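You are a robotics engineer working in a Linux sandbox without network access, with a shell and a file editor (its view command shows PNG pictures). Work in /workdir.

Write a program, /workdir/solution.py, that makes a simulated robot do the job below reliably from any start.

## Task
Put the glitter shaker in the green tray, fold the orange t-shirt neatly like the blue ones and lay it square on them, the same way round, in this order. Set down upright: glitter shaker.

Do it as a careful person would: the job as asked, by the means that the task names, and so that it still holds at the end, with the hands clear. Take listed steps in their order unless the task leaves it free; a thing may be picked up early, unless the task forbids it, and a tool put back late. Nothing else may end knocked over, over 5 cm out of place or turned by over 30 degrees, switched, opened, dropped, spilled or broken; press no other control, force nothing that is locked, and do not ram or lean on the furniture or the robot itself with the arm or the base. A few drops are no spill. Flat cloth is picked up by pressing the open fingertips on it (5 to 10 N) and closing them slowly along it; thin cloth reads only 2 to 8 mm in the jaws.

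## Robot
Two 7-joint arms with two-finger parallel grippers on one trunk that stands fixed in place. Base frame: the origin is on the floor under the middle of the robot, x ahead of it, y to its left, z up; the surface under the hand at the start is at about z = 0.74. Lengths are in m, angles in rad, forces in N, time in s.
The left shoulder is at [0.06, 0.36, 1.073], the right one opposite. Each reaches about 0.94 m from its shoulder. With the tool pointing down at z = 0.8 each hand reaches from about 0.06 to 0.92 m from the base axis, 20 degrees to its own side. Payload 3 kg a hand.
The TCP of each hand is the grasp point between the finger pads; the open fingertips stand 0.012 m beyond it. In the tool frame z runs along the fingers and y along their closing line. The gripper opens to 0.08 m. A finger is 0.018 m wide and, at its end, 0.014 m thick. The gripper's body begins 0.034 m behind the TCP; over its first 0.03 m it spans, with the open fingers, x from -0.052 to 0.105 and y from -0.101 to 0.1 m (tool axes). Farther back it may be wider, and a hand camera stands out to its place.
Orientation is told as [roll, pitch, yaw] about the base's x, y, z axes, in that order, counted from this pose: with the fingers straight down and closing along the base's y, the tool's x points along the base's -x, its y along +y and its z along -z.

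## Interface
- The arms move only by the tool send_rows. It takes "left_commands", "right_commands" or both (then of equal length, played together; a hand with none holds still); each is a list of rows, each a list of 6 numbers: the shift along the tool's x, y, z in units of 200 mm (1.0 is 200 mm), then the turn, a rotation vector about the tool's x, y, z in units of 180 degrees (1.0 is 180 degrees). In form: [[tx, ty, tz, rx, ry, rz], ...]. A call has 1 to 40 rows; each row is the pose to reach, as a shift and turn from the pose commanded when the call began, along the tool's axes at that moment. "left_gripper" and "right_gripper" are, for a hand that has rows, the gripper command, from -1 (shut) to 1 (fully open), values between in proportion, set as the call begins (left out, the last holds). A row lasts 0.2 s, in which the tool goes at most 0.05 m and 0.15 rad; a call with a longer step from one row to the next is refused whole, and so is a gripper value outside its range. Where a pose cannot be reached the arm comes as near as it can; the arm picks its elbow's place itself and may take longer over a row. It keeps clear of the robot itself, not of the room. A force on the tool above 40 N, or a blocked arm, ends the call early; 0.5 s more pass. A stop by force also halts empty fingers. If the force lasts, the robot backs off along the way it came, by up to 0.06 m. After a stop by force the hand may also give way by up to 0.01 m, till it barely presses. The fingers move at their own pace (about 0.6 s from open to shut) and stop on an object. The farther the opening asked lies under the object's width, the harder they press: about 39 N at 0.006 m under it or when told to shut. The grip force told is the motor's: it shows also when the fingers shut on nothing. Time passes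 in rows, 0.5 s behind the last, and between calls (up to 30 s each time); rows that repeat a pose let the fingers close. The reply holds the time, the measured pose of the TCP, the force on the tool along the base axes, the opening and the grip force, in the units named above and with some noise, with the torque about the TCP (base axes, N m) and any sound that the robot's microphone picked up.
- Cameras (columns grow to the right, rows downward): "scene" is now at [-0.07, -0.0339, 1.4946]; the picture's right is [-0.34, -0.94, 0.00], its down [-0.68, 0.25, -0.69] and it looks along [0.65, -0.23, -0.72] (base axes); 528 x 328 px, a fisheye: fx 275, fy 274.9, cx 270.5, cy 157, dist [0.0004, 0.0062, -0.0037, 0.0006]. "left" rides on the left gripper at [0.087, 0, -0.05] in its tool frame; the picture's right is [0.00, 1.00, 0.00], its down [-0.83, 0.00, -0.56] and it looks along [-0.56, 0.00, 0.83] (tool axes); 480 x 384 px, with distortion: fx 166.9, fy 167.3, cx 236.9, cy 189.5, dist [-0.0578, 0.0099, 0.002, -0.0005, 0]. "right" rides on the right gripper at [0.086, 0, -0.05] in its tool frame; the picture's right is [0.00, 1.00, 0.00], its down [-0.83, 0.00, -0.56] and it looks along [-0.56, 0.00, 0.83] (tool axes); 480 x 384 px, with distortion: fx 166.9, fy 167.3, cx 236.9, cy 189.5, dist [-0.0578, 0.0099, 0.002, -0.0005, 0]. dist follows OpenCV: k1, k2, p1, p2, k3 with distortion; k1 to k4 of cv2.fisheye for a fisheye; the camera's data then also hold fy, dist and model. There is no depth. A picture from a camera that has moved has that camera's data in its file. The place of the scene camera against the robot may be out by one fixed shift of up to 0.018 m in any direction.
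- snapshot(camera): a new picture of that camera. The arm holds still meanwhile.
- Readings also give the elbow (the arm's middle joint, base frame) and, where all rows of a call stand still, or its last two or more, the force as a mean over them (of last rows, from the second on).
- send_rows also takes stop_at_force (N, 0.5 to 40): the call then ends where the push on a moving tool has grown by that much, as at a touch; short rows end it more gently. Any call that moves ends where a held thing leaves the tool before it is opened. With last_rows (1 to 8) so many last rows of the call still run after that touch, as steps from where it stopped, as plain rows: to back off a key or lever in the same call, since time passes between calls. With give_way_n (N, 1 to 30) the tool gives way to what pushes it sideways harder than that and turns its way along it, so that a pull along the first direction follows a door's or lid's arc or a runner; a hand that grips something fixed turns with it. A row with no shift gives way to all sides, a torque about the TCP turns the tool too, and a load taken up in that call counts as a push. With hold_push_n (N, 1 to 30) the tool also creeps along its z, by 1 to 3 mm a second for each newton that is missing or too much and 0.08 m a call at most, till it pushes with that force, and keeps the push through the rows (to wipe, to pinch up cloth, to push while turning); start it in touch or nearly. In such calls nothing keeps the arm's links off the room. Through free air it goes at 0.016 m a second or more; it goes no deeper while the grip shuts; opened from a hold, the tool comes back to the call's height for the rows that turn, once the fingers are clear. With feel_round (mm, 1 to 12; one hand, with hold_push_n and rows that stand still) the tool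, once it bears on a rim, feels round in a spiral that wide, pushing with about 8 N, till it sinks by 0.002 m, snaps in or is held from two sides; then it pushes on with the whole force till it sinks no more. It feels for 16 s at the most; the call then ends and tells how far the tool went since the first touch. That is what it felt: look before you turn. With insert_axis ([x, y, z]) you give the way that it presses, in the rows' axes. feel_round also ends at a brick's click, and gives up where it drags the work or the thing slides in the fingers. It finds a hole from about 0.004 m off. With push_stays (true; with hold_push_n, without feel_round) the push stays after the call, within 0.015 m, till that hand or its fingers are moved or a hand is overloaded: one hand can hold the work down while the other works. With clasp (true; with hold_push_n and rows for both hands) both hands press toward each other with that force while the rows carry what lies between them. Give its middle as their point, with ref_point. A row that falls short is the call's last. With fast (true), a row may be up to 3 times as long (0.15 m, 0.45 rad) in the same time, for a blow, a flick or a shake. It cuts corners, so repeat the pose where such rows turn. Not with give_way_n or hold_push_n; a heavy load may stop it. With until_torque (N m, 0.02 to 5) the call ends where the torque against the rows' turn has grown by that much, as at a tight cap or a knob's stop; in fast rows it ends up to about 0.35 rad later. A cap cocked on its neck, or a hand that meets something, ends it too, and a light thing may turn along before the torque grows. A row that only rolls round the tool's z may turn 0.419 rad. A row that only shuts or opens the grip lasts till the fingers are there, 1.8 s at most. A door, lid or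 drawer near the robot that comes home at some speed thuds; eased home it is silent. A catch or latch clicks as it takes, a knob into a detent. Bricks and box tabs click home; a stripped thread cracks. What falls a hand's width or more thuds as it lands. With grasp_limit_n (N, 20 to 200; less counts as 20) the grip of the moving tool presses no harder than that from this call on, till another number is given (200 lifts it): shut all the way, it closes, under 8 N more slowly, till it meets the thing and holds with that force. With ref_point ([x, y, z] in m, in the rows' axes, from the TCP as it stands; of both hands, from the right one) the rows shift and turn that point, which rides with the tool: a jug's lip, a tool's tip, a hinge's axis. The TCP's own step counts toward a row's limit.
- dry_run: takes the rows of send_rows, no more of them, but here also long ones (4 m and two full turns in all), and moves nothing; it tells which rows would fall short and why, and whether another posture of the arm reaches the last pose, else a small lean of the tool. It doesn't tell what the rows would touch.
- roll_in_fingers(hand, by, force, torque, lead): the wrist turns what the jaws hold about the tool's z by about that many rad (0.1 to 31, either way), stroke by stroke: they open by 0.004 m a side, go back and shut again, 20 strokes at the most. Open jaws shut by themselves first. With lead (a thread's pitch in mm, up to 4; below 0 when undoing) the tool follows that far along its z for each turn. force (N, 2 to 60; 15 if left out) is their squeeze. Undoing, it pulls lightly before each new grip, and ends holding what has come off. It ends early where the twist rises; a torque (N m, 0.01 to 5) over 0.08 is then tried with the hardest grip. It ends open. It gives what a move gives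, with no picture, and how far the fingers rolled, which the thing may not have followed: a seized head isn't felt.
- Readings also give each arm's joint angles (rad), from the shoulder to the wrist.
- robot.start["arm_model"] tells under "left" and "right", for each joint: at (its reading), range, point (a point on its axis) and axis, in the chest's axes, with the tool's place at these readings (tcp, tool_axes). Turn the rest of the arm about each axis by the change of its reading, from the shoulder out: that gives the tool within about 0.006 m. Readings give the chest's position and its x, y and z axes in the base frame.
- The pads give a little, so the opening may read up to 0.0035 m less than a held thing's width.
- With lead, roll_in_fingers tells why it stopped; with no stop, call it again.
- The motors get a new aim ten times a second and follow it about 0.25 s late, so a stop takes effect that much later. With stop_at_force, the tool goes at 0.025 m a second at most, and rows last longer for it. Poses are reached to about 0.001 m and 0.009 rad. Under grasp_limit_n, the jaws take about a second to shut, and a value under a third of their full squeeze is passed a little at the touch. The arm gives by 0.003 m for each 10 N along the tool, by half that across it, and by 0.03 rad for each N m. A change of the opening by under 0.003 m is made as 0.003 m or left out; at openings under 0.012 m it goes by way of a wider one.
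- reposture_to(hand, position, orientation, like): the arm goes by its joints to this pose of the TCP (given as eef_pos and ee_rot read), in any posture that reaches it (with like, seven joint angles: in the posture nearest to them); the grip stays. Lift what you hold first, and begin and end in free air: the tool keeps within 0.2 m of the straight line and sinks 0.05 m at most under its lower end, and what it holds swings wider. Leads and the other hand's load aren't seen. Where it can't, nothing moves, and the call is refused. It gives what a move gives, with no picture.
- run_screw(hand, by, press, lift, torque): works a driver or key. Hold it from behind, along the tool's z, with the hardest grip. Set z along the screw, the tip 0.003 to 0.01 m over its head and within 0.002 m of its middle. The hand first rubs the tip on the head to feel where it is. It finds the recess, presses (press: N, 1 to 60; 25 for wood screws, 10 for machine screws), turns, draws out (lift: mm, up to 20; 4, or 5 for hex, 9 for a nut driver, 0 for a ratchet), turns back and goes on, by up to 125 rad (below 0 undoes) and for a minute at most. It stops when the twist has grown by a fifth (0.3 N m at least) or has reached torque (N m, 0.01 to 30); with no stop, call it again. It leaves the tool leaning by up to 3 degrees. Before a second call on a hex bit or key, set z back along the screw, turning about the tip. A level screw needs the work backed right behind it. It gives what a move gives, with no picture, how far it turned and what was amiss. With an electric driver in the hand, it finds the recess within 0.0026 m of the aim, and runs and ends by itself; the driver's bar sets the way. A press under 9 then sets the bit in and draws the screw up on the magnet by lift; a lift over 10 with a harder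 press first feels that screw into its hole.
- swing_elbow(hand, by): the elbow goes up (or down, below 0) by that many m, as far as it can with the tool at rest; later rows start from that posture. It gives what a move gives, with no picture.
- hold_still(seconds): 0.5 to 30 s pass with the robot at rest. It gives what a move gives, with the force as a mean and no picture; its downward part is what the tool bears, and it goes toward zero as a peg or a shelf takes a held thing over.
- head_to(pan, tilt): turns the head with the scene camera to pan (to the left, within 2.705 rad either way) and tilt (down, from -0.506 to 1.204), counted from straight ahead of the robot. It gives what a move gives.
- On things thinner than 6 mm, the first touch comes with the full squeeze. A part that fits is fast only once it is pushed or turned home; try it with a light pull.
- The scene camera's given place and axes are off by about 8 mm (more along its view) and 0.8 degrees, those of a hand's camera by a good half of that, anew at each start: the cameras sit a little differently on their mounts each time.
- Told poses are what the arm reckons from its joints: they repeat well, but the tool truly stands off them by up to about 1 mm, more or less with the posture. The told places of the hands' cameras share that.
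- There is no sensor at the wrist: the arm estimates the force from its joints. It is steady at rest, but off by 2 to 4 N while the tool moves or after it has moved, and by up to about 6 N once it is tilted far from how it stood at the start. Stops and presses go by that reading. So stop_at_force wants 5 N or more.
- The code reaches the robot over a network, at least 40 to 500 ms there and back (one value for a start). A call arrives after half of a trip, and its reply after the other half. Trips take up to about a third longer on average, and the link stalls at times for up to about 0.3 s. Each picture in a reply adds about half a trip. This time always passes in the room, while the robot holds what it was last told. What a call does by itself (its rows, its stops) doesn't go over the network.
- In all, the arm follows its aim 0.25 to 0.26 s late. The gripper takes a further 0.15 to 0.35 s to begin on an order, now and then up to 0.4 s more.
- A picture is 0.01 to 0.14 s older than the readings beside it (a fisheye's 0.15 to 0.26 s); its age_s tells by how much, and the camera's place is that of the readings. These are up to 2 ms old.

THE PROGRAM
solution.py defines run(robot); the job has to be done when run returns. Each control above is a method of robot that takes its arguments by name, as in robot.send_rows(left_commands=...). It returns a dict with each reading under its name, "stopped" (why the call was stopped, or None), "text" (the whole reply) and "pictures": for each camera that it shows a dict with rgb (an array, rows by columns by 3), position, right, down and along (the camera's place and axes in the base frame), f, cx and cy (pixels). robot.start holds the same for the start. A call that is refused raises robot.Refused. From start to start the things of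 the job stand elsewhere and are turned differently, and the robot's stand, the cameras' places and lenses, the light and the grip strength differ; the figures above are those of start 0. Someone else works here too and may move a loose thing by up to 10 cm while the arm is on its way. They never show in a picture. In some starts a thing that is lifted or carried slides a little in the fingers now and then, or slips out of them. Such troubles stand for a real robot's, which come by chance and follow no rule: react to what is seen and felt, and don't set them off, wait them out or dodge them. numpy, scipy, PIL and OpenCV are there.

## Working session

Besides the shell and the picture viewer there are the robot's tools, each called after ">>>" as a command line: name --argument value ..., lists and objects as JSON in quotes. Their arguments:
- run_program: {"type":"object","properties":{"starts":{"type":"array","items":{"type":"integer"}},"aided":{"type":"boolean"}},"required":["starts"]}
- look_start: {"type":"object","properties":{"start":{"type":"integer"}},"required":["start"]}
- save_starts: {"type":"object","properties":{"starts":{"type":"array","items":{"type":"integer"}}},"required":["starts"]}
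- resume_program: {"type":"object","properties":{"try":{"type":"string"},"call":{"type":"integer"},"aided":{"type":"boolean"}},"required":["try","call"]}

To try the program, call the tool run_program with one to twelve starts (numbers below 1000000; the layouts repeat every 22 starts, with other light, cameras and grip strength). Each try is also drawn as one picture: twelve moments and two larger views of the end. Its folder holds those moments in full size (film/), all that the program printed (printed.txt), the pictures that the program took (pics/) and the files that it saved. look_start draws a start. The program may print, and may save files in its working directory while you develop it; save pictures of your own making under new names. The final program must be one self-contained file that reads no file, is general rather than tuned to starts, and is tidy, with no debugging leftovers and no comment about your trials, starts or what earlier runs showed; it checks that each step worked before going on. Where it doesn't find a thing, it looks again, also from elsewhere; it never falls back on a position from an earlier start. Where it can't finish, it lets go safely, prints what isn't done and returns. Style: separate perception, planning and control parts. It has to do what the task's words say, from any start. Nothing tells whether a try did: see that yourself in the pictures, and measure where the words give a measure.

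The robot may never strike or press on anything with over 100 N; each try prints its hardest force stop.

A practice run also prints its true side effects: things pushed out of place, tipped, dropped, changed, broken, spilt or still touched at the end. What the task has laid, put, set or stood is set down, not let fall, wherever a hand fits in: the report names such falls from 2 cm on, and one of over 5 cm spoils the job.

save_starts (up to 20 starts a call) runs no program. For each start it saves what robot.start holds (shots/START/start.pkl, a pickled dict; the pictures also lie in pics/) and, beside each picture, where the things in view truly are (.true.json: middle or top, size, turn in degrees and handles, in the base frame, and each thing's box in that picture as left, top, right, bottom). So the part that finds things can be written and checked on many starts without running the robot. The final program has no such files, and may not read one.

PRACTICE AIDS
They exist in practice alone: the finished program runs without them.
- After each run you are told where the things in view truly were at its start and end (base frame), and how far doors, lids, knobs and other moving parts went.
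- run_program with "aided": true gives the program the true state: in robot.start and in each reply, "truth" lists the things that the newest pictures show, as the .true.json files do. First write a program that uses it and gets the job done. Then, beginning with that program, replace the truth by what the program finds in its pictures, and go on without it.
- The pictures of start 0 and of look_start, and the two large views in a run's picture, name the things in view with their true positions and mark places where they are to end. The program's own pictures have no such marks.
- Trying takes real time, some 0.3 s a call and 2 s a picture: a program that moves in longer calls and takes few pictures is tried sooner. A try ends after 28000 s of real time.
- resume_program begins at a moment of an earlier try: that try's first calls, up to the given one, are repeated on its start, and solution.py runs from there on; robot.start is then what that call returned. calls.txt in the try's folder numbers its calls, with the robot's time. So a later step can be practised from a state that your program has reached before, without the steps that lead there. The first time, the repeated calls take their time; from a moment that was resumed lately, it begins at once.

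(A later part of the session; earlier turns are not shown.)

View /workdir/tmp/m_scene0.png

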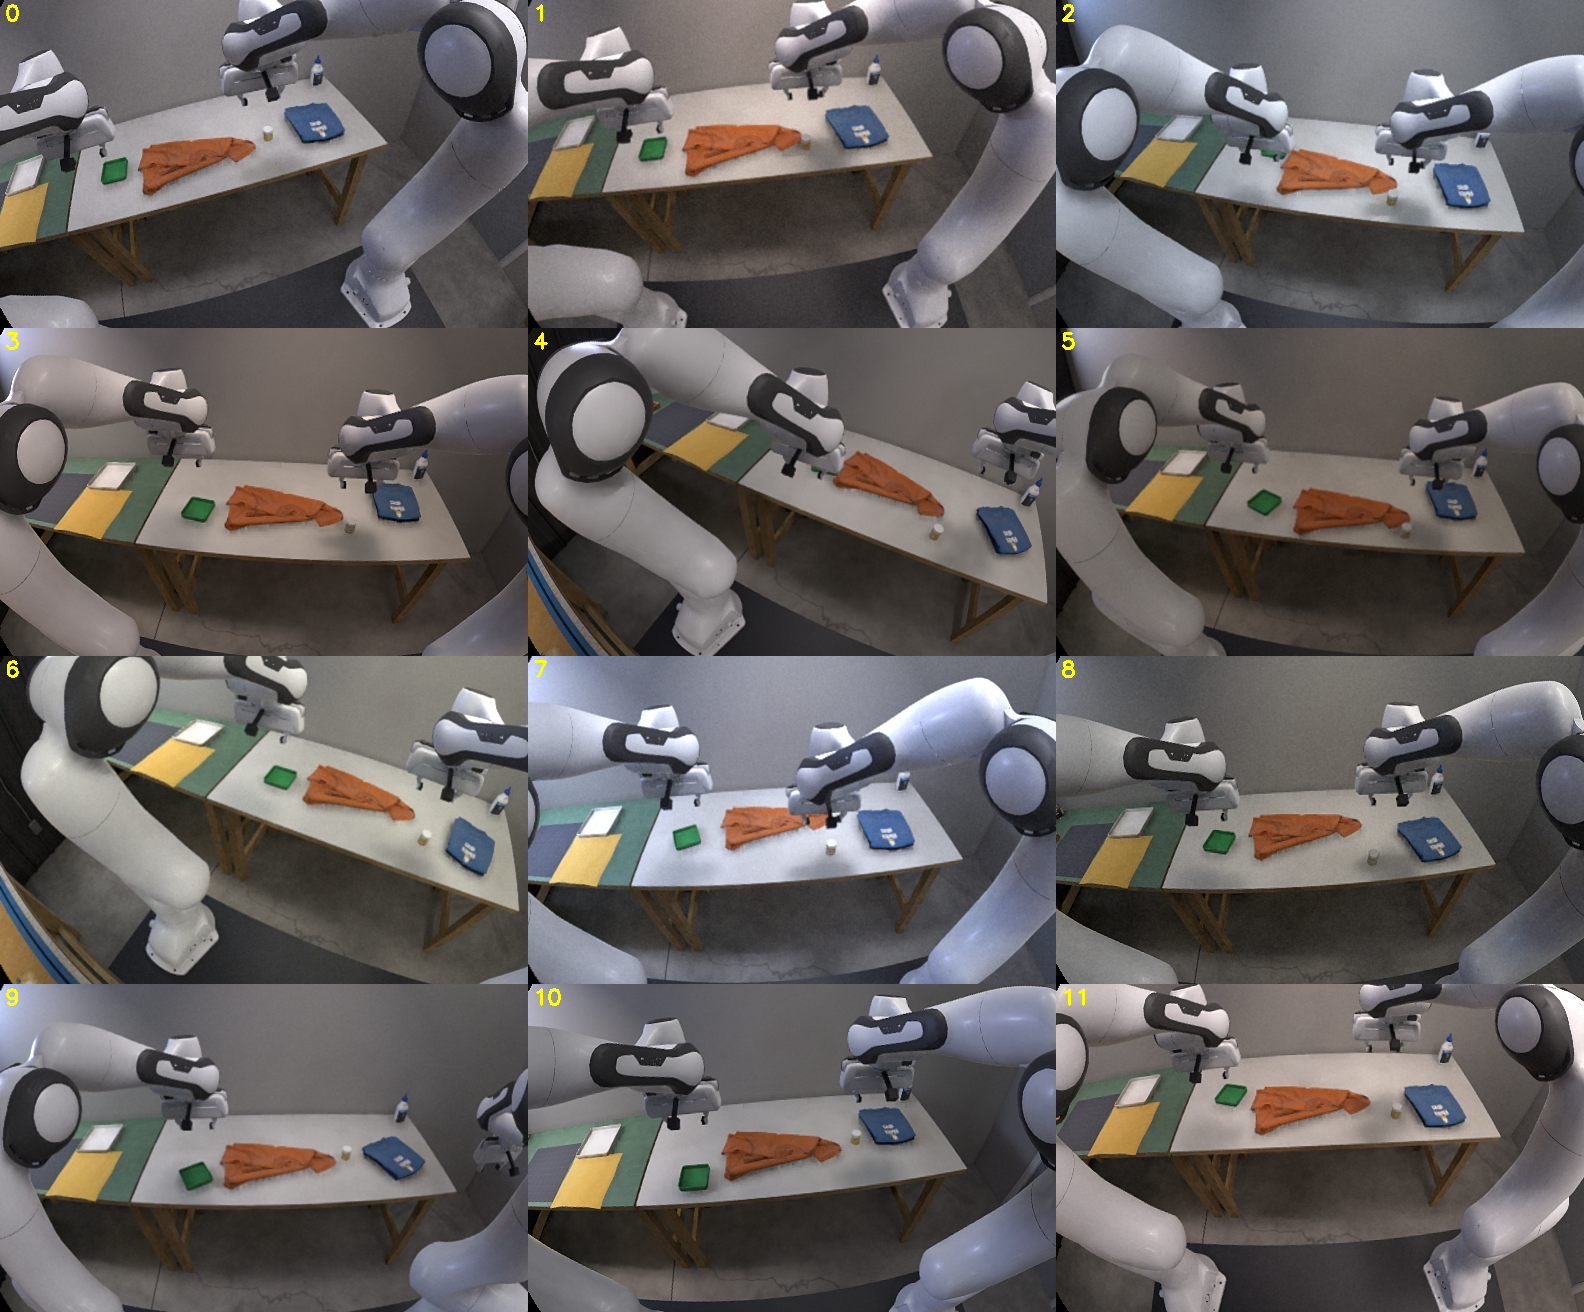

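View /workdir/tmp/m_scene1.png

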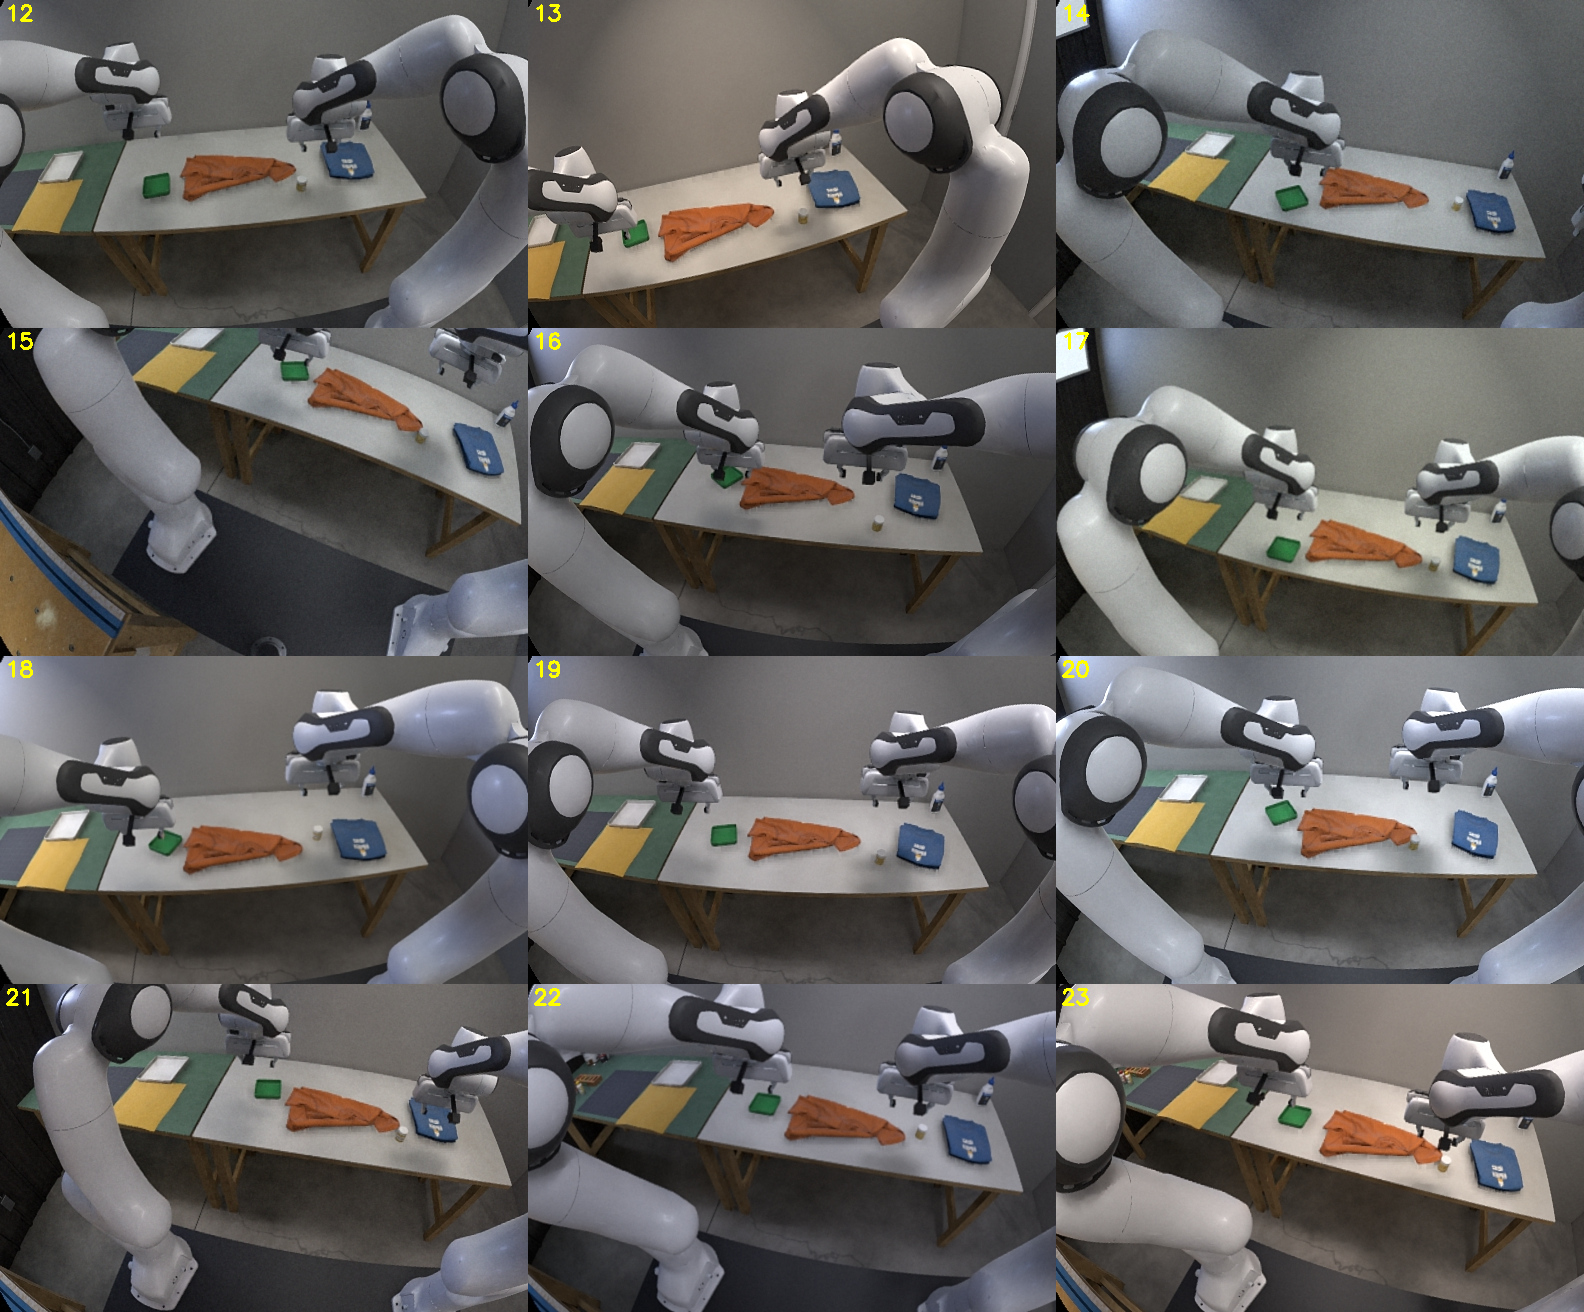

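```bash
cd /workdir; mkdir -p dev; cat > dev/base.py <<'E'
import numpy as np, cv2, pickle, time
from scipy.spatial.transform import Rotation as Rot

R0 = np.diag([-1.0, 1.0, -1.0])
HANDS = ("left", "right")

def rpy_to_R(rpy):
    return Rot.from_euler("xyz", rpy).as_matrix() @ R0

def R_to_rpy(R):
    return Rot.from_matrix(R @ R0.T).as_euler("xyz")

def ori(yaw=0.0, pitch=0.0, roll=0.0):
    return rpy_to_R([roll, pitch, yaw])

class Arms:
    def __init__(self, robot):
        self.robot = robot
        self.last = robot.start
        self.cmd = {h: self.measured(h) for h in HANDS}
        self.log = []

    def measured(self, h):
        return np.array(self.last[h + "_eef_pos"], float), rpy_to_R(self.last[h + "_ee_rot"])

    def rows(self, h, poses):
        p0, Q0 = self.cmd[h]
        out = []
        for p, Q in poses:
            t = Q0.T @ (np.asarray(p) - p0) / 0.2
            r = Rot.from_matrix(Q0.T @ Q).as_rotvec() / np.pi
            out.append([float(v) for v in (*t, *r)])
        return out

    def play(self, paths, grip=None, **kw):
        n = max(len(p) for p in paths.values())
        paths = {h: list(p) + [p[-1]] * (n - len(p)) for h, p in paths.items()}
        for i in range(0, n, 40):
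            args = dict(kw)
            for h, p in paths.items():
                args[h + "_commands"] = self.rows(h, p[i:i + 40])
                if grip and h in grip:
                    args[h + "_gripper"] = float(grip[h])
            self.last = self.robot.send_rows(**args)
            for h, p in paths.items():
                self.cmd[h] = (np.array(p[i:i + 40][-1][0], float), p[i:i + 40][-1][1])
            if self.last["stopped"] or "hold_push_n" in kw:
                for h in paths:
                    self.cmd[h] = self.measured(h)
            if self.last["stopped"]:
                break
        return self.last

    def line(self, goals, step=0.04, turn=0.13, hold=0):
        n = 1
        for h, (p, Q) in goals.items():
            p0, Q0 = self.cmd[h]
            n = max(n, int(np.ceil(np.linalg.norm(np.asarray(p) - p0) / step)),
                    int(np.ceil(Rot.from_matrix(Q0.T @ Q).magnitude() / turn)))
        paths = {}
        for h, (p, Q) in goals.items():
            p0, Q0 = self.cmd[h]
            rv = Rot.from_matrix(Q0.T @ Q).as_rotvec()
            paths[h] = [(p0 + (np.asarray(p) - p0) * s, Q0 @ Rot.from_rotvec(rv * s).as_matrix())
                        for s in list(np.arange(1, n + 1) / n) + [1.0] * hold]
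        return paths

    def move(self, goals, step=0.04, turn=0.13, hold=0, grip=None, **kw):
        return self.play(self.line(goals, step, turn, hold), grip, **kw)
E
cat > dev/e1.py <<'E'
def run(robot):
    A = Arms(robot)
    T=[time.time()]
    def tick(s):
        T.append(time.time()); print(s, round(T[-1]-T[-2],2), 'clock', A.last['clock'])
    pics={}
    def snap(name, cam):
        r = robot.snapshot(camera=cam); pics[name]=r['pictures'][cam]; tick('snap '+name); return r
    Q = ori(0, 0.59)
    r=A.move({'left':([0.66,0.13,0.93],Q),'right':([0.70,-0.50,0.95],Q)}); tick('move')
    print(r['text'], list(r['pictures']), r.keys())
    print(snap('l0','left')['text']); snap('r0','right')
    r=A.move({'left':([0.68,0.16,0.85],Q),'right':([0.72,-0.53,0.86],Q)}); tick('move')
    snap('l1','left'); snap('r1','right')
    r=A.move({'left':([0.68,0.03,0.85],Q),'right':([0.62,-0.53,0.86],ori(0,0))}); tick('move')
    print(r['text'])
    snap('l2','left'); snap('r2','right')
    r=A.move({'left':([0.68,-0.1,0.85],Q),'right':([0.55,-0.53,0.83],ori(0,-0.2))}); tick('move')
    print(r['text'])
    snap('l3','left'); snap('r3','right')
    r=A.move({'left':([0.45,0.5,1.05],ori()),'right':([0.45,-0.5,1.05],ori())}); tick('move')
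    r=robot.head_to(pan=0.0,tilt=0.75); print(r['text'], list(r['pictures']))
    snap('s','scene')
    pickle.dump(pics,open('pics.pkl','wb'))
E
cat dev/base.py dev/e1.py > solution.py
```

```text
(no output)
```

>>> run_program --starts '[0]' --aided true

```text
start 0: the program ran to its end; ended at 15 s after 15 calls; force stops 0; side effects: none; picture: runs/004_start0/film.png
truly, at the start (base frame, m): glitter shaker middle [0.706, -0.282, 0.766], turned 119.0 degrees; green tray top [0.74, 0.353, 0.744], turned -93.0 degrees; orange t-shirt middle [0.704, 0.06, 0.75], its own corners (two of the hem, then the upper outer ends) [[0.644, 0.157, 0.767], [0.622, 0.117, 0.742], [0.71, 0.245, 0.758], [0.664, -0.209, 0.741]], the middle of its top edge [0.67, -0.019, 0.772], 42% lying open; small tray middle [0.74, 0.353, 0.752], turned -93.0 degrees
truly, at the end (base frame, m): glitter shaker middle [0.706, -0.282, 0.766], turned 119.0 degrees; green tray top [0.74, 0.353, 0.744], turned -93.0 degrees; orange t-shirt middle [0.704, 0.06, 0.75], its own corners (two of the hem, then the upper outer ends) [[0.644, 0.157, 0.767], [0.622, 0.117, 0.742], [0.71, 0.245, 0.758], [0.664, -0.209, 0.741]], the middle of its top edge [0.67, -0.019, 0.772], 42% lying open; folded blue t-shirt middle [0.719, -0.49, 0.771], turned -92.0 degrees; folded blue t-shirt middle [0.728, -0.501, 0.75], turned -95.0 degrees
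299, 0.8601]
right_ee_rot: [-0.002, 0.002, -0.002]
right_contact_force: [0.9, -1.8, 0.9]
right_ft_torque: [0.11, 0.01, -0.08]
right_grip_width: 0.08
right_finger_force: 0.1
right_joint angles: [-0.194, 0.421, -0.099, 2.091, 0.065, 0.635, -0.337]
right_elbow: [0.258, -0.4069, 1.328]
left joints allow a turn about the tool's z of: [4.189, -1.571]
right joints allow a turn about the tool's z of: [2.967, -4.014]
chest position: [-0.0001, -0.0, 1.073]
chest axes: [[1.0, -0.0001, -0.0001], [0.0001, 1.0, 0.0], [0.0001, 0.0, 1.0]]
head pan, tilt: [-0.347, 0.808]
snap l2 0.96 clock 8.0
snap r2 0.75 clock 8.0
move 0.9 clock 8.9
clock: 8.9
left_eef_pos: [0.6781, 0.0536, 0.8501]
left_ee_rot: [0.002, 0.588, 0.0]
left_contact_force: [-0.9, -1.6, -0.1]
left_ft_torque: [0.16, -0.29, 0.14]
left_grip_width: 0.08
left_finger_force: 0.1
left_joint angles: [0.34, 1.34, 0.185, 0.445, 0.056, 1.902, 0.436]
left_elbow: [0.3622, 0.2372, 1.066]
left hand out of reach, approached as far as the arm can: row 1 (row 1: the arm is stretched; short by 0.03 m and 0.0 rad)
right_eef_pos: [0.6021, -0.5302, 0.8524]
right_ee_rot: [-0.005, -0.049, 0.0]
right_contact_force: [0.9, -0.8, 0.7]
right_ft_torque: [0.23, 0.1, -0.04]
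right_grip_width: 0.08
right_finger_force: 0.1
right_joint angles: [-0.209, 0.386, -0.091, 2.192, 0.087, 0.518, -0.367]
right_elbow: [0.2492, -0.4079, 1.3348]
left joints allow a turn about the tool's z of: [4.189, -1.571]
right joints allow a turn about the tool's z of: [2.967, -4.014]
chest position: [0.0, -0.0001, 1.073]
chest axes: [[1.0, 0.0, -0.0001], [0.0, 1.0, 0.0001], [0.0001, -0.0001, 1.0]]
head pan, tilt: [-0.347, 0.808]
snap l3 0.97 clock 8.9
snap r3 0.79 clock 8.9
move 3.25 clock 13.7
clock: 15.0
left_eef_pos: [0.4478, 0.6532, 1.0505]
left_ee_rot: [0.004, 0.0, 0.004]
left_contact_force: [-0.2, -0.9, 0.4]
left_ft_torque: [-0.1, -0.06, -0.03]
left_grip_width: 0.08
left_finger_force: 0.0
left_joint angles: [-0.412, -0.164, -0.229, 2.309, -0.047, 0.991, -0.607]
left_elbow: [0.0781, 0.3881, 1.3982]
right_eef_pos: [0.5365, -0.5002, 1.0853]
right_ee_rot: [-0.002, 0.154, -0.002]
right_contact_force: [0.0, -2.1, 0.4]
right_ft_torque: [0.27, -0.06, -0.19]
right_grip_width: 0.08
right_finger_force: 0.1
right_joint angles: [-0.161, -0.077, -0.106, 2.094, -0.052, 1.272, -0.248]
right_elbow: [0.1149, -0.3781, 1.3939]
chest position: [-0.0001, -0.0, 1.073]
chest axes: [[1.0, 0.0, 0.0], [0.0, 1.0, 0.0], [0.0, 0.0, 1.0]]
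head pan, tilt: [0.002, 0.749] []
snap s 3.91 clock 13.7
```

```bash
cd /workdir; ls -R runs/004_start0; cat runs/004_start0/calls.txt; head -60 runs/004_start0/printed.txt
```

```text
runs/004_start0:
calls.txt
film
film.png
pics
pics.pkl
printed.txt
solution.py

runs/004_start0/film:
00_0s.png
01_0s.png
02_5s.png
03_5s.png
04_5s.png
05_14s.png
06_14s.png
07_15s.png
08_15s.png
09_15s.png
10_15s.png
11_15s.png

runs/004_start0/pics:
000_left.json
000_left.png
000_right.json
000_right.png
000_scene.json
000_scene.png
002_left.json
002_left.png
003_right.json
003_right.png
006_left.json
006_left.png
007_right.json
007_right.png
009_left.json
009_left.png
010_right.json
010_right.png
012_left.json
012_left.png
013_right.json
013_right.png
017_scene.json
017_scene.png
1 3.2 s send_rows
2 3.2 s snapshot
3 3.4 s snapshot
4 5.4 s send_rows
5 5.5 s snapshot
6 5.6 s snapshot
7 8.0 s send_rows
8 8.0 s snapshot
9 8.1 s snapshot
10 8.9 s send_rows
11 9.0 s snapshot
12 9.1 s snapshot
13 13.7 s send_rows
14 15.0 s head_to
15 15.0 s snapshot
move 2.16 clock 3.2
clock: 3.2
left_eef_pos: [0.66, 0.1303, 0.9306]
left_ee_rot: [0.002, 0.588, 0.0]
left_contact_force: [-1.1, -1.8, 0.0]
left_ft_torque: [0.07, -0.2, -0.19]
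left_grip_width: 0.08
left_finger_force: 0.0
left_joint angles: [0.194, 0.846, 0.183, 1.131, 0.058, 1.728, 0.347]
left_elbow: [0.342, 0.2892, 1.221]
right_eef_pos: [0.7002, -0.4999, 0.9498]
right_ee_rot: [-0.005, 0.588, -0.005]
right_contact_force: [-1.8, -1.2, 0.1]
right_ft_torque: [0.14, -0.32, -0.34]
right_grip_width: 0.08
right_finger_force: 0.1
right_joint angles: [-0.112, 0.93, -0.127, 0.925, -0.021, 1.866, -0.215]
right_elbow: [0.3589, -0.4039, 1.196]
left joints allow a turn about the tool's z of: [4.363, -1.92]
right joints allow a turn about the tool's z of: [2.443, -3.665]
chest position: [-0.0001, -0.0, 1.073]
chest axes: [[1.0, 0.0, 0.0], [0.0, 1.0, 0.0], [0.0, 0.0, 1.0]]
head pan, tilt: [-0.347, 0.808] [] dict_keys(['stopped', 'text', 'clock', 'left_eef_pos', 'left_ee_rot', 'left_contact_force', 'left_ft_torque', 'left_grip_width', 'left_finger_force', 'left_joint angles', 'left_elbow', 'right_eef_pos', 'right_ee_rot', 'right_contact_force', 'right_ft_torque', 'right_grip_width', 'right_finger_force', 'right_joint angles', 'right_elbow', "left joints allow a turn about the tool's z of", "right joints allow a turn about the tool's z of", 'chest position', 'chest axes', 'head pan, tilt', 'truth', 'pictures'])
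snap l0 1.22 clock 3.2
taken
snap r0 0.86 clock 3.2
move 1.7 clock 5.4
snap l1 1.51 clock 5.4
snap r1 0.79 clock 5.4
move 2.31 clock 8.0
clock: 8.0
left_eef_pos: [0.6789, 0.0557, 0.8496]
left_ee_rot: [0.002, 0.588, 0.0]
left_contact_force: [-1.7, -0.6, -0.8]
left_ft_torque: [-0.08, -0.15, 0.02]
left_grip_width: 0.08
left_finger_force: 0.0
left_joint angles: [0.339, 1.349, 0.185, 0.429, 0.054, 1.909, 0.433]
left_elbow: [0.3632, 0.2369, 1.0629]
left hand out of reach, approached as far as the arm can: row 5 (row 5: the arm is stretched; short by 0.025 m and 0.0 rad)
right_eef_pos: [0.62, -0.5299, 0.8601]
right_ee_rot: [-0.002, 0.002, -0.002]
right_contact_force: [0.9, -1.8, 0.9]
right_ft_torque: [0.11, 0.01, -0.08]
right_grip_width: 0.08
right_finger_force: 0.1
right_joint angles: [-0.194, 0.421, -0.099, 2.091, 0.065, 0.635, -0.337]
right_elbow: [0.258, -0.4069, 1.328]
left joints allow a turn about the tool's z of: [4.189, -1.571]
right joints allow a turn about the tool's z of: [2.967, -4.014]
chest position: [-0.0001, -0.0, 1.073]
chest axes: [[1.0, -0.0001, -0.0001], [0.0001, 1.0, 0.0], [0.0001, 0.0, 1.0]]
head pan, tilt: [-0.347, 0.808]
snap l2 0.96 clock 8.0
snap r2 0.75 clock 8.0
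move 0.9 clock 8.9
clock: 8.9
left_eef_pos: [0.6781, 0.0536, 0.8501]
left_ee_rot: [0.002, 0.588, 0.0]
left_contact_force: [-0.9, -1.6, -0.1]
```

View /workdir/runs/004_start0/film.png

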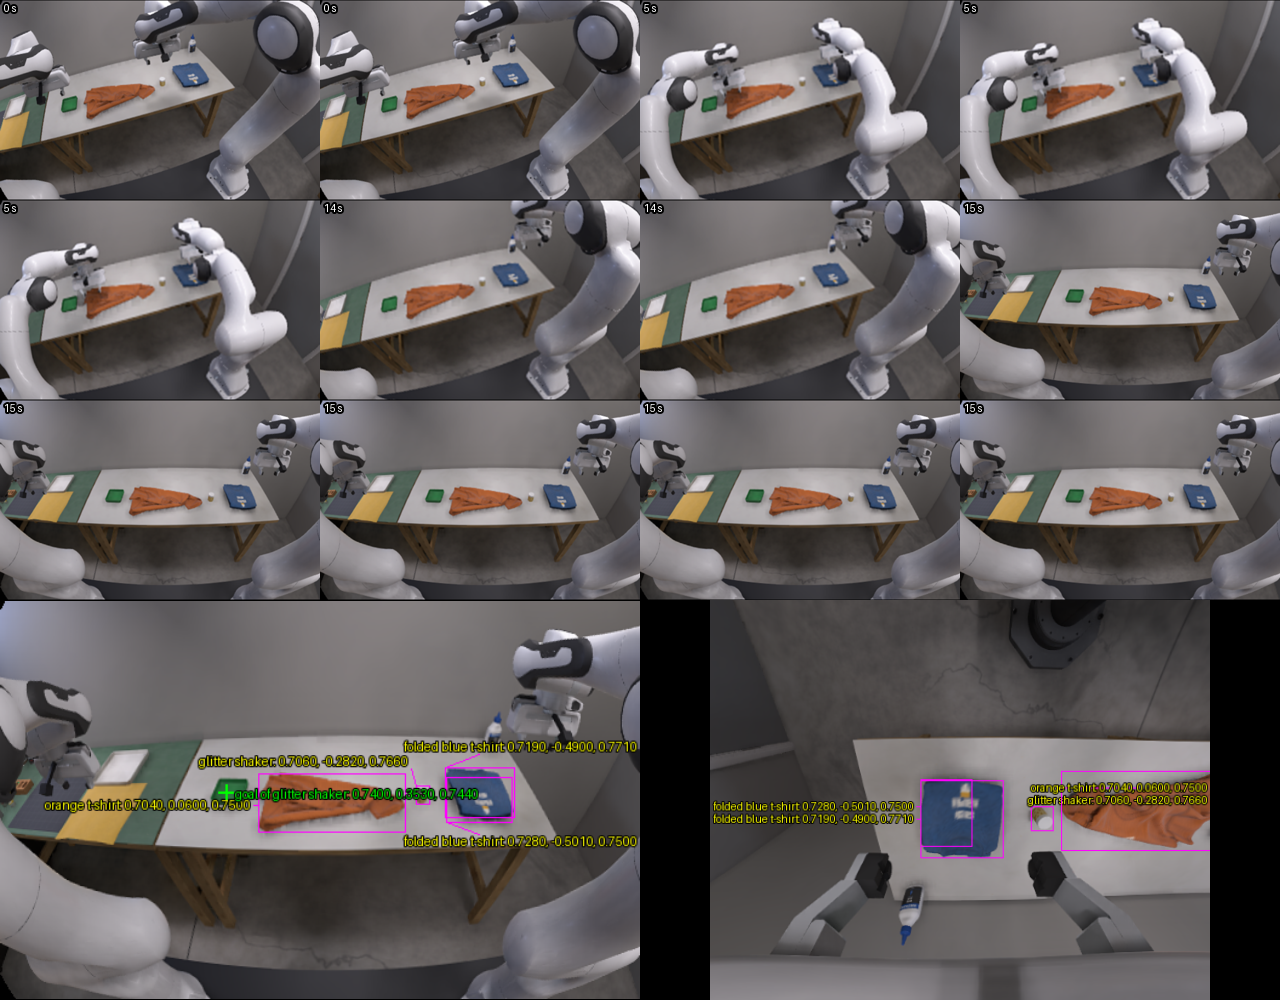

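```bash
cd /workdir; cat > dev/cam.py <<'E'
def project(cam, pts):
    d = np.asarray(pts, float) - np.asarray(cam["position"], float)
    x, y, z = (d @ np.asarray(cam[k], float) for k in ("right", "down", "along"))
    k = np.asarray(cam["dist"], float)
    if cam["model"] == "fisheye":
        r = np.hypot(x, y) + 1e-12
        t = np.arctan2(r, z)
        s = t * (1 + k[0] * t**2 + k[1] * t**4 + k[2] * t**6 + k[3] * t**8) / r
        a, b = x * s, y * s
        ok = t < 1.4
    else:
        zz = np.maximum(z, 1e-6)
        x, y = np.clip(x / zz, -9, 9), np.clip(y / zz, -9, 9)
        r2 = x * x + y * y
        s = 1 + k[0] * r2 + k[1] * r2**2 + k[4] * r2**3
        a = x * s + 2 * k[2] * x * y + k[3] * (r2 + 2 * x * x)
        b = y * s + k[2] * (r2 + 2 * y * y) + 2 * k[3] * x * y
        ok = (z > 1e-3) & (r2 < 6)
    u = np.where(ok, cam["cx"] + cam["f"] * a, -1e4)
    v = np.where(ok, cam["cy"] + cam["fy"] * b, -1e4)
    return np.stack([u, v], -1)

def rays(cam, uv):
    uv = np.asarray(uv, float).reshape(-1, 1, 2)
    K = np.array([[cam["f"], 0, cam["cx"]], [0, cam["fy"], cam["cy"]], [0, 0, 1.0]])
    k = np.asarray(cam["dist"], float)
    if cam["model"] == "fisheye":
        n = cv2.fisheye.undistortPoints(uv, K, k)
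    else:
        n = cv2.undistortPointsIter(uv, K, k, None, None, (3, 40, 1e-8))
    n = n.reshape(-1, 2)
    return n[:, :1] * np.asarray(cam["right"]) + n[:, 1:] * np.asarray(cam["down"]) + np.asarray(cam["along"])

def on_plane(cam, uv, z):
    d = rays(cam, uv); p = np.asarray(cam["position"], float)
    return p + d * ((z - p[2]) / d[:, 2])[:, None]

def ortho(cam, z, xr, yr, res, interp=cv2.INTER_CUBIC):
    xs = np.arange(xr[1], xr[0], -res); ys = np.arange(yr[1], yr[0], -res)
    X, Y = np.meshgrid(xs, ys, indexing="ij")
    uv = project(cam, np.stack([X, Y, np.full_like(X, z)], -1)).astype(np.float32)
    return cv2.remap(cam["rgb"], uv[..., 0], uv[..., 1], interp)
E
cat > dev/viz.py <<'E'
import numpy as np, cv2, json, pickle, glob, os, sys
exec(open('/workdir/dev/cam.py').read())
def load(png):
    c=json.load(open(png[:-4]+'.json')); c['rgb']=cv2.imread(png)[...,::-1].copy(); return c
def grid(im,xr,yr,res,step=0.05):
    im=np.ascontiguousarray(im)
    for x in np.arange(np.ceil(xr[0]/step)*step,xr[1],step):
        r=int(round((xr[1]-x)/res)); cv2.putText(im,'%.2f'%x,(0,r+4),0,0.4,(255,255,0),1)
        for y in np.arange(np.ceil(yr[0]/step)*step,yr[1],step):
            c=int(round((yr[1]-y)/res)); cv2.drawMarker(im,(c,r),(0,255,255),cv2.MARKER_CROSS,5)
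    for y in np.arange(np.ceil(yr[0]/step)*step,yr[1],step):
        c=int(round((yr[1]-y)/res)); cv2.putText(im,'%.2f'%y,(c-16,12),0,0.4,(255,255,0),1)
    return im
def og(cam,z,xr,yr,res,step=0.05): return grid(ortho(cam,z,xr,yr,res),xr,yr,res,step)
def save(n,im): cv2.imwrite(n,np.ascontiguousarray(im[...,::-1]))
E
python3 - <<'E'
import sys; sys.path.insert(0,'dev')
from viz import *
P=pickle.load(open('runs/004_start0/pics.pkl','rb'))
a=og(P['l0'],0.755,(0.54,0.87),(-0.26,0.30),0.0005)
b=og(P['l2'],0.755,(0.54,0.87),(-0.26,0.30),0.0005)
save('tmp/a.png',np.vstack([a,b]))
a=og(P['r0'],0.781,(0.56,0.88),(-0.64,-0.34),0.0005)
b=og(P['r1'],0.781,(0.56,0.88),(-0.64,-0.34),0.0005)
c=cv2.resize(P['r2']['rgb'],None,fx=1.25,fy=1.25,interpolation=cv2.INTER_CUBIC)
d=cv2.resize(P['r3']['rgb'],None,fx=1.25,fy=1.25,interpolation=cv2.INTER_CUBIC)
t=np.hstack([a,b]);u=np.hstack([c,d])
save('tmp/b.png',np.vstack([t[:,:1200],u]))
E
```

```text
(no output)
```

View /workdir/tmp/a.png

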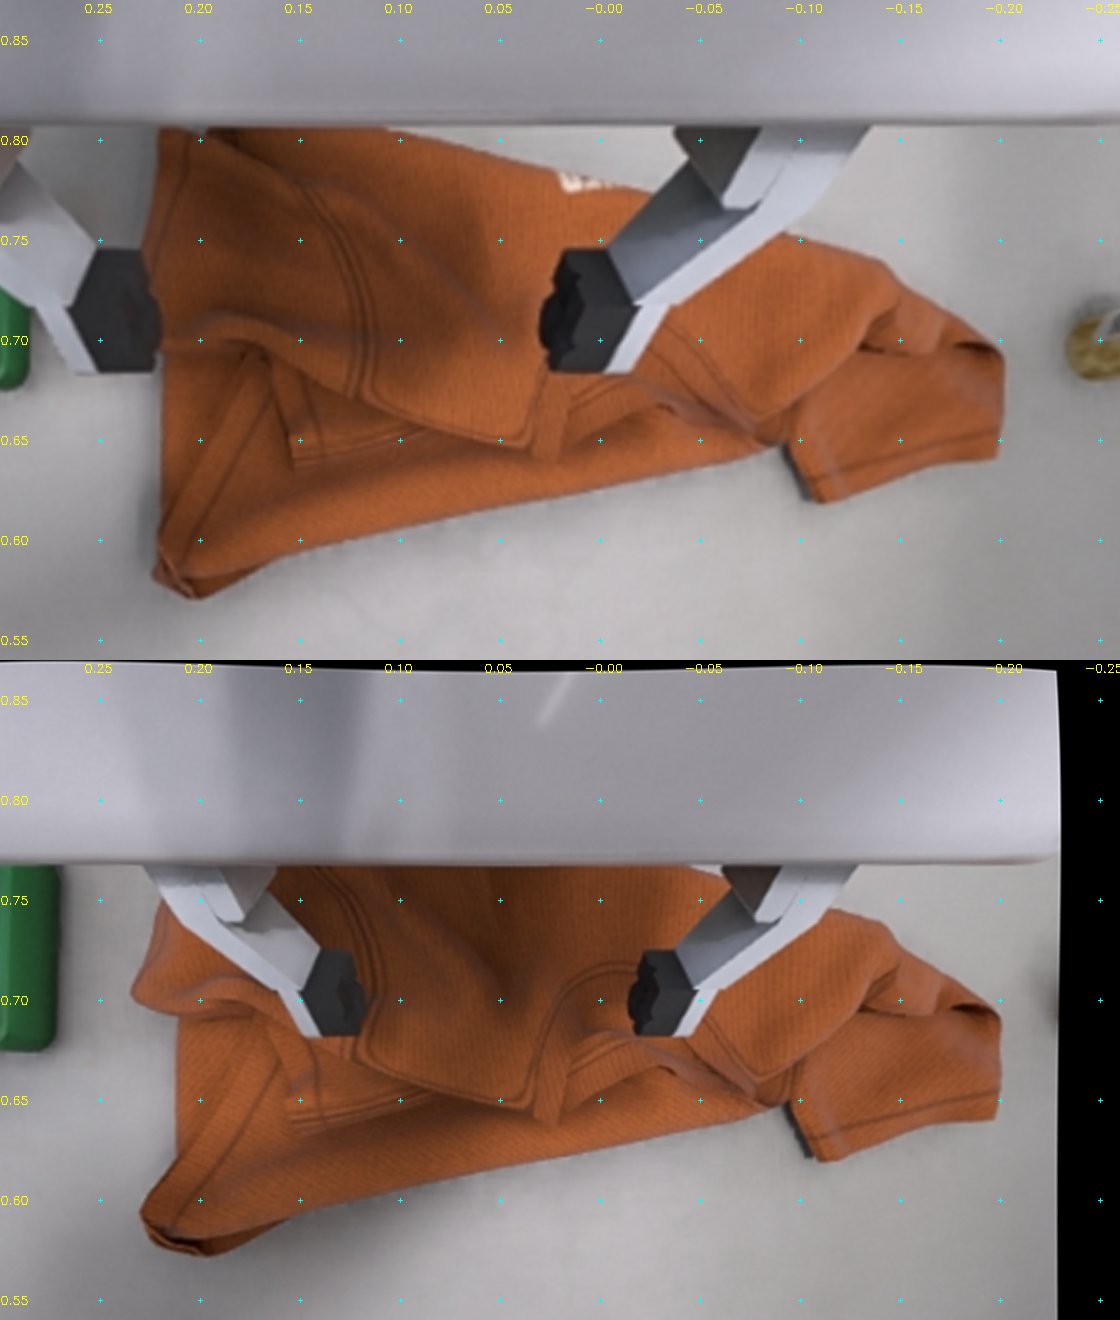

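View /workdir/tmp/b.png

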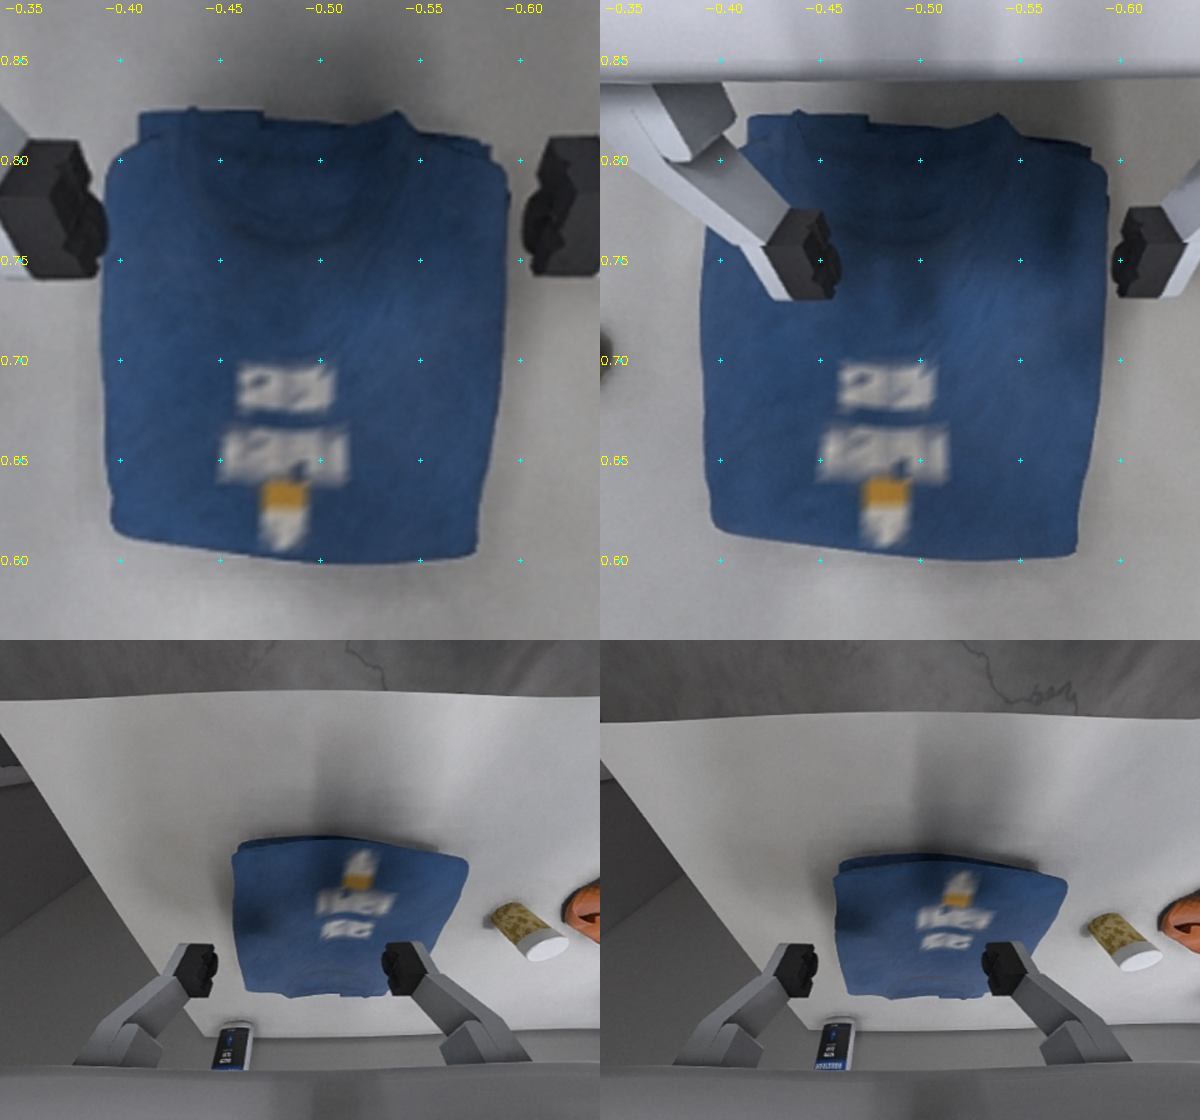

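```bash
cd /workdir; cat > dev/kin.py <<'E'
import numpy as np, pickle
from scipy.spatial.transform import Rotation as Rot
from scipy.optimize import least_squares
R0 = np.diag([-1.0, 1.0, -1.0])
class Kin:
    def __init__(s, start, h):
        m=start['arm_model'][h]
        s.at=np.array(m['at']); s.rng=np.array(m['range']); s.pt=np.array(m['point']); s.ax=np.array(m['axis'])
        s.ax/=np.linalg.norm(s.ax,axis=1)[:,None]
        s.tcp=np.array(m['tcp']); s.Q=np.array(m['tool_axes']).T
        s.ch=np.array(start['chest position'])
    def fk(s,q,all=False):
        R=np.eye(3); t=np.zeros(3); pts=[]
        for i in range(7):
            pts.append(R@s.pt[i]+t+s.ch)
            Ri=Rot.from_rotvec(s.ax[i]*(q[i]-s.at[i])).as_matrix()
            t=t+R@(s.pt[i]-Ri@s.pt[i]); R=R@Ri
        if all: return R@s.tcp+t+s.ch, R@s.Q, pts
        return R@s.tcp+t+s.ch, R@s.Q
    def ik(s,p,Q,q0=None):
        q0=s.at if q0 is None else q0
        def f(q):
            a,B=s.fk(q)
            return np.r_[(a-p)*10, Rot.from_matrix(B@Q.T).as_rotvec()*3,(q-q0)*0.003]
        r=least_squares(f,np.clip(q0,s.rng[:,0]+1e-3,s.rng[:,1]-1e-3),bounds=(s.rng[:,0],s.rng[:,1]))
        a,B=s.fk(r.x)
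        return r.x, np.linalg.norm(a-p), Rot.from_matrix(B@Q.T).magnitude()
E
python3 - <<'E'
import sys; sys.path.insert(0,'dev')
from viz import *
from kin import *
st=pickle.load(open('shots/0/start.pkl','rb'))
K=Kin(st,'left')
p,Q,pts=K.fk(np.array([0.339, 1.349, 0.185, 0.429, 0.054, 1.909, 0.433]),True)
print(p,Q,np.linalg.norm(pts[4]-pts[0]), Q.T@(pts[4]-p))
for q4 in [0.2,0.3,0.4,0.467,0.5,0.6,0.7,0.8,1.0]:
    p,Q,pts=K.fk(np.array([0,1,0,q4,0,1.5,0]),True); print(q4,np.linalg.norm(pts[4]-pts[0]), Q.T@(pts[4]-p))
P=pickle.load(open('runs/004_start0/pics.pkl','rb'))
a=og(P['s'],0.74,(0.3,1.2),(-0.9,0.8),0.0015,0.1)
ims=[a]
for s in [9,21]:
    st=pickle.load(open(f'shots/{s}/start.pkl','rb'))
    ims.append(og(st['pictures']['scene'],0.74,(0.3,1.2),(-0.9,0.8),0.0015,0.1))
save('tmp/a.png',np.vstack(ims))
E
```

```text
[0.67912615 0.05556421 0.84997371] [[-8.32475111e-01  1.61514397e-03 -5.54060088e-01]
 [ 5.42293260e-04  9.99997647e-01  2.10030383e-03]
 [ 5.54062177e-01  1.44798761e-03 -8.32474028e-01]] 0.719285739721355 [ 0.07988431  0.03685522 -0.207     ]
0.2 0.7130700879132296 [ 8.79761658e-02 -6.52353605e-05 -2.07000000e-01]
0.3 0.7169308222155841 [ 8.79761658e-02 -6.52353605e-05 -2.07000000e-01]
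0.4 0.7190150034031462 [ 8.79761658e-02 -6.52353605e-05 -2.07000000e-01]
0.467 0.7194146641576994 [ 8.79761658e-02 -6.52353605e-05 -2.07000000e-01]
0.5 0.7193172883530647 [ 8.79761658e-02 -6.52353605e-05 -2.07000000e-01]
0.6 0.7178369022396498 [ 8.79761658e-02 -6.52353605e-05 -2.07000000e-01]
0.7 0.7145776399429993 [ 8.79761658e-02 -6.52353605e-05 -2.07000000e-01]
0.8 0.709547859165979 [ 8.79761658e-02 -6.52353605e-05 -2.07000000e-01]
1.0 0.6942328892437436 [ 8.79761658e-02 -6.52353605e-05 -2.07000000e-01]
```

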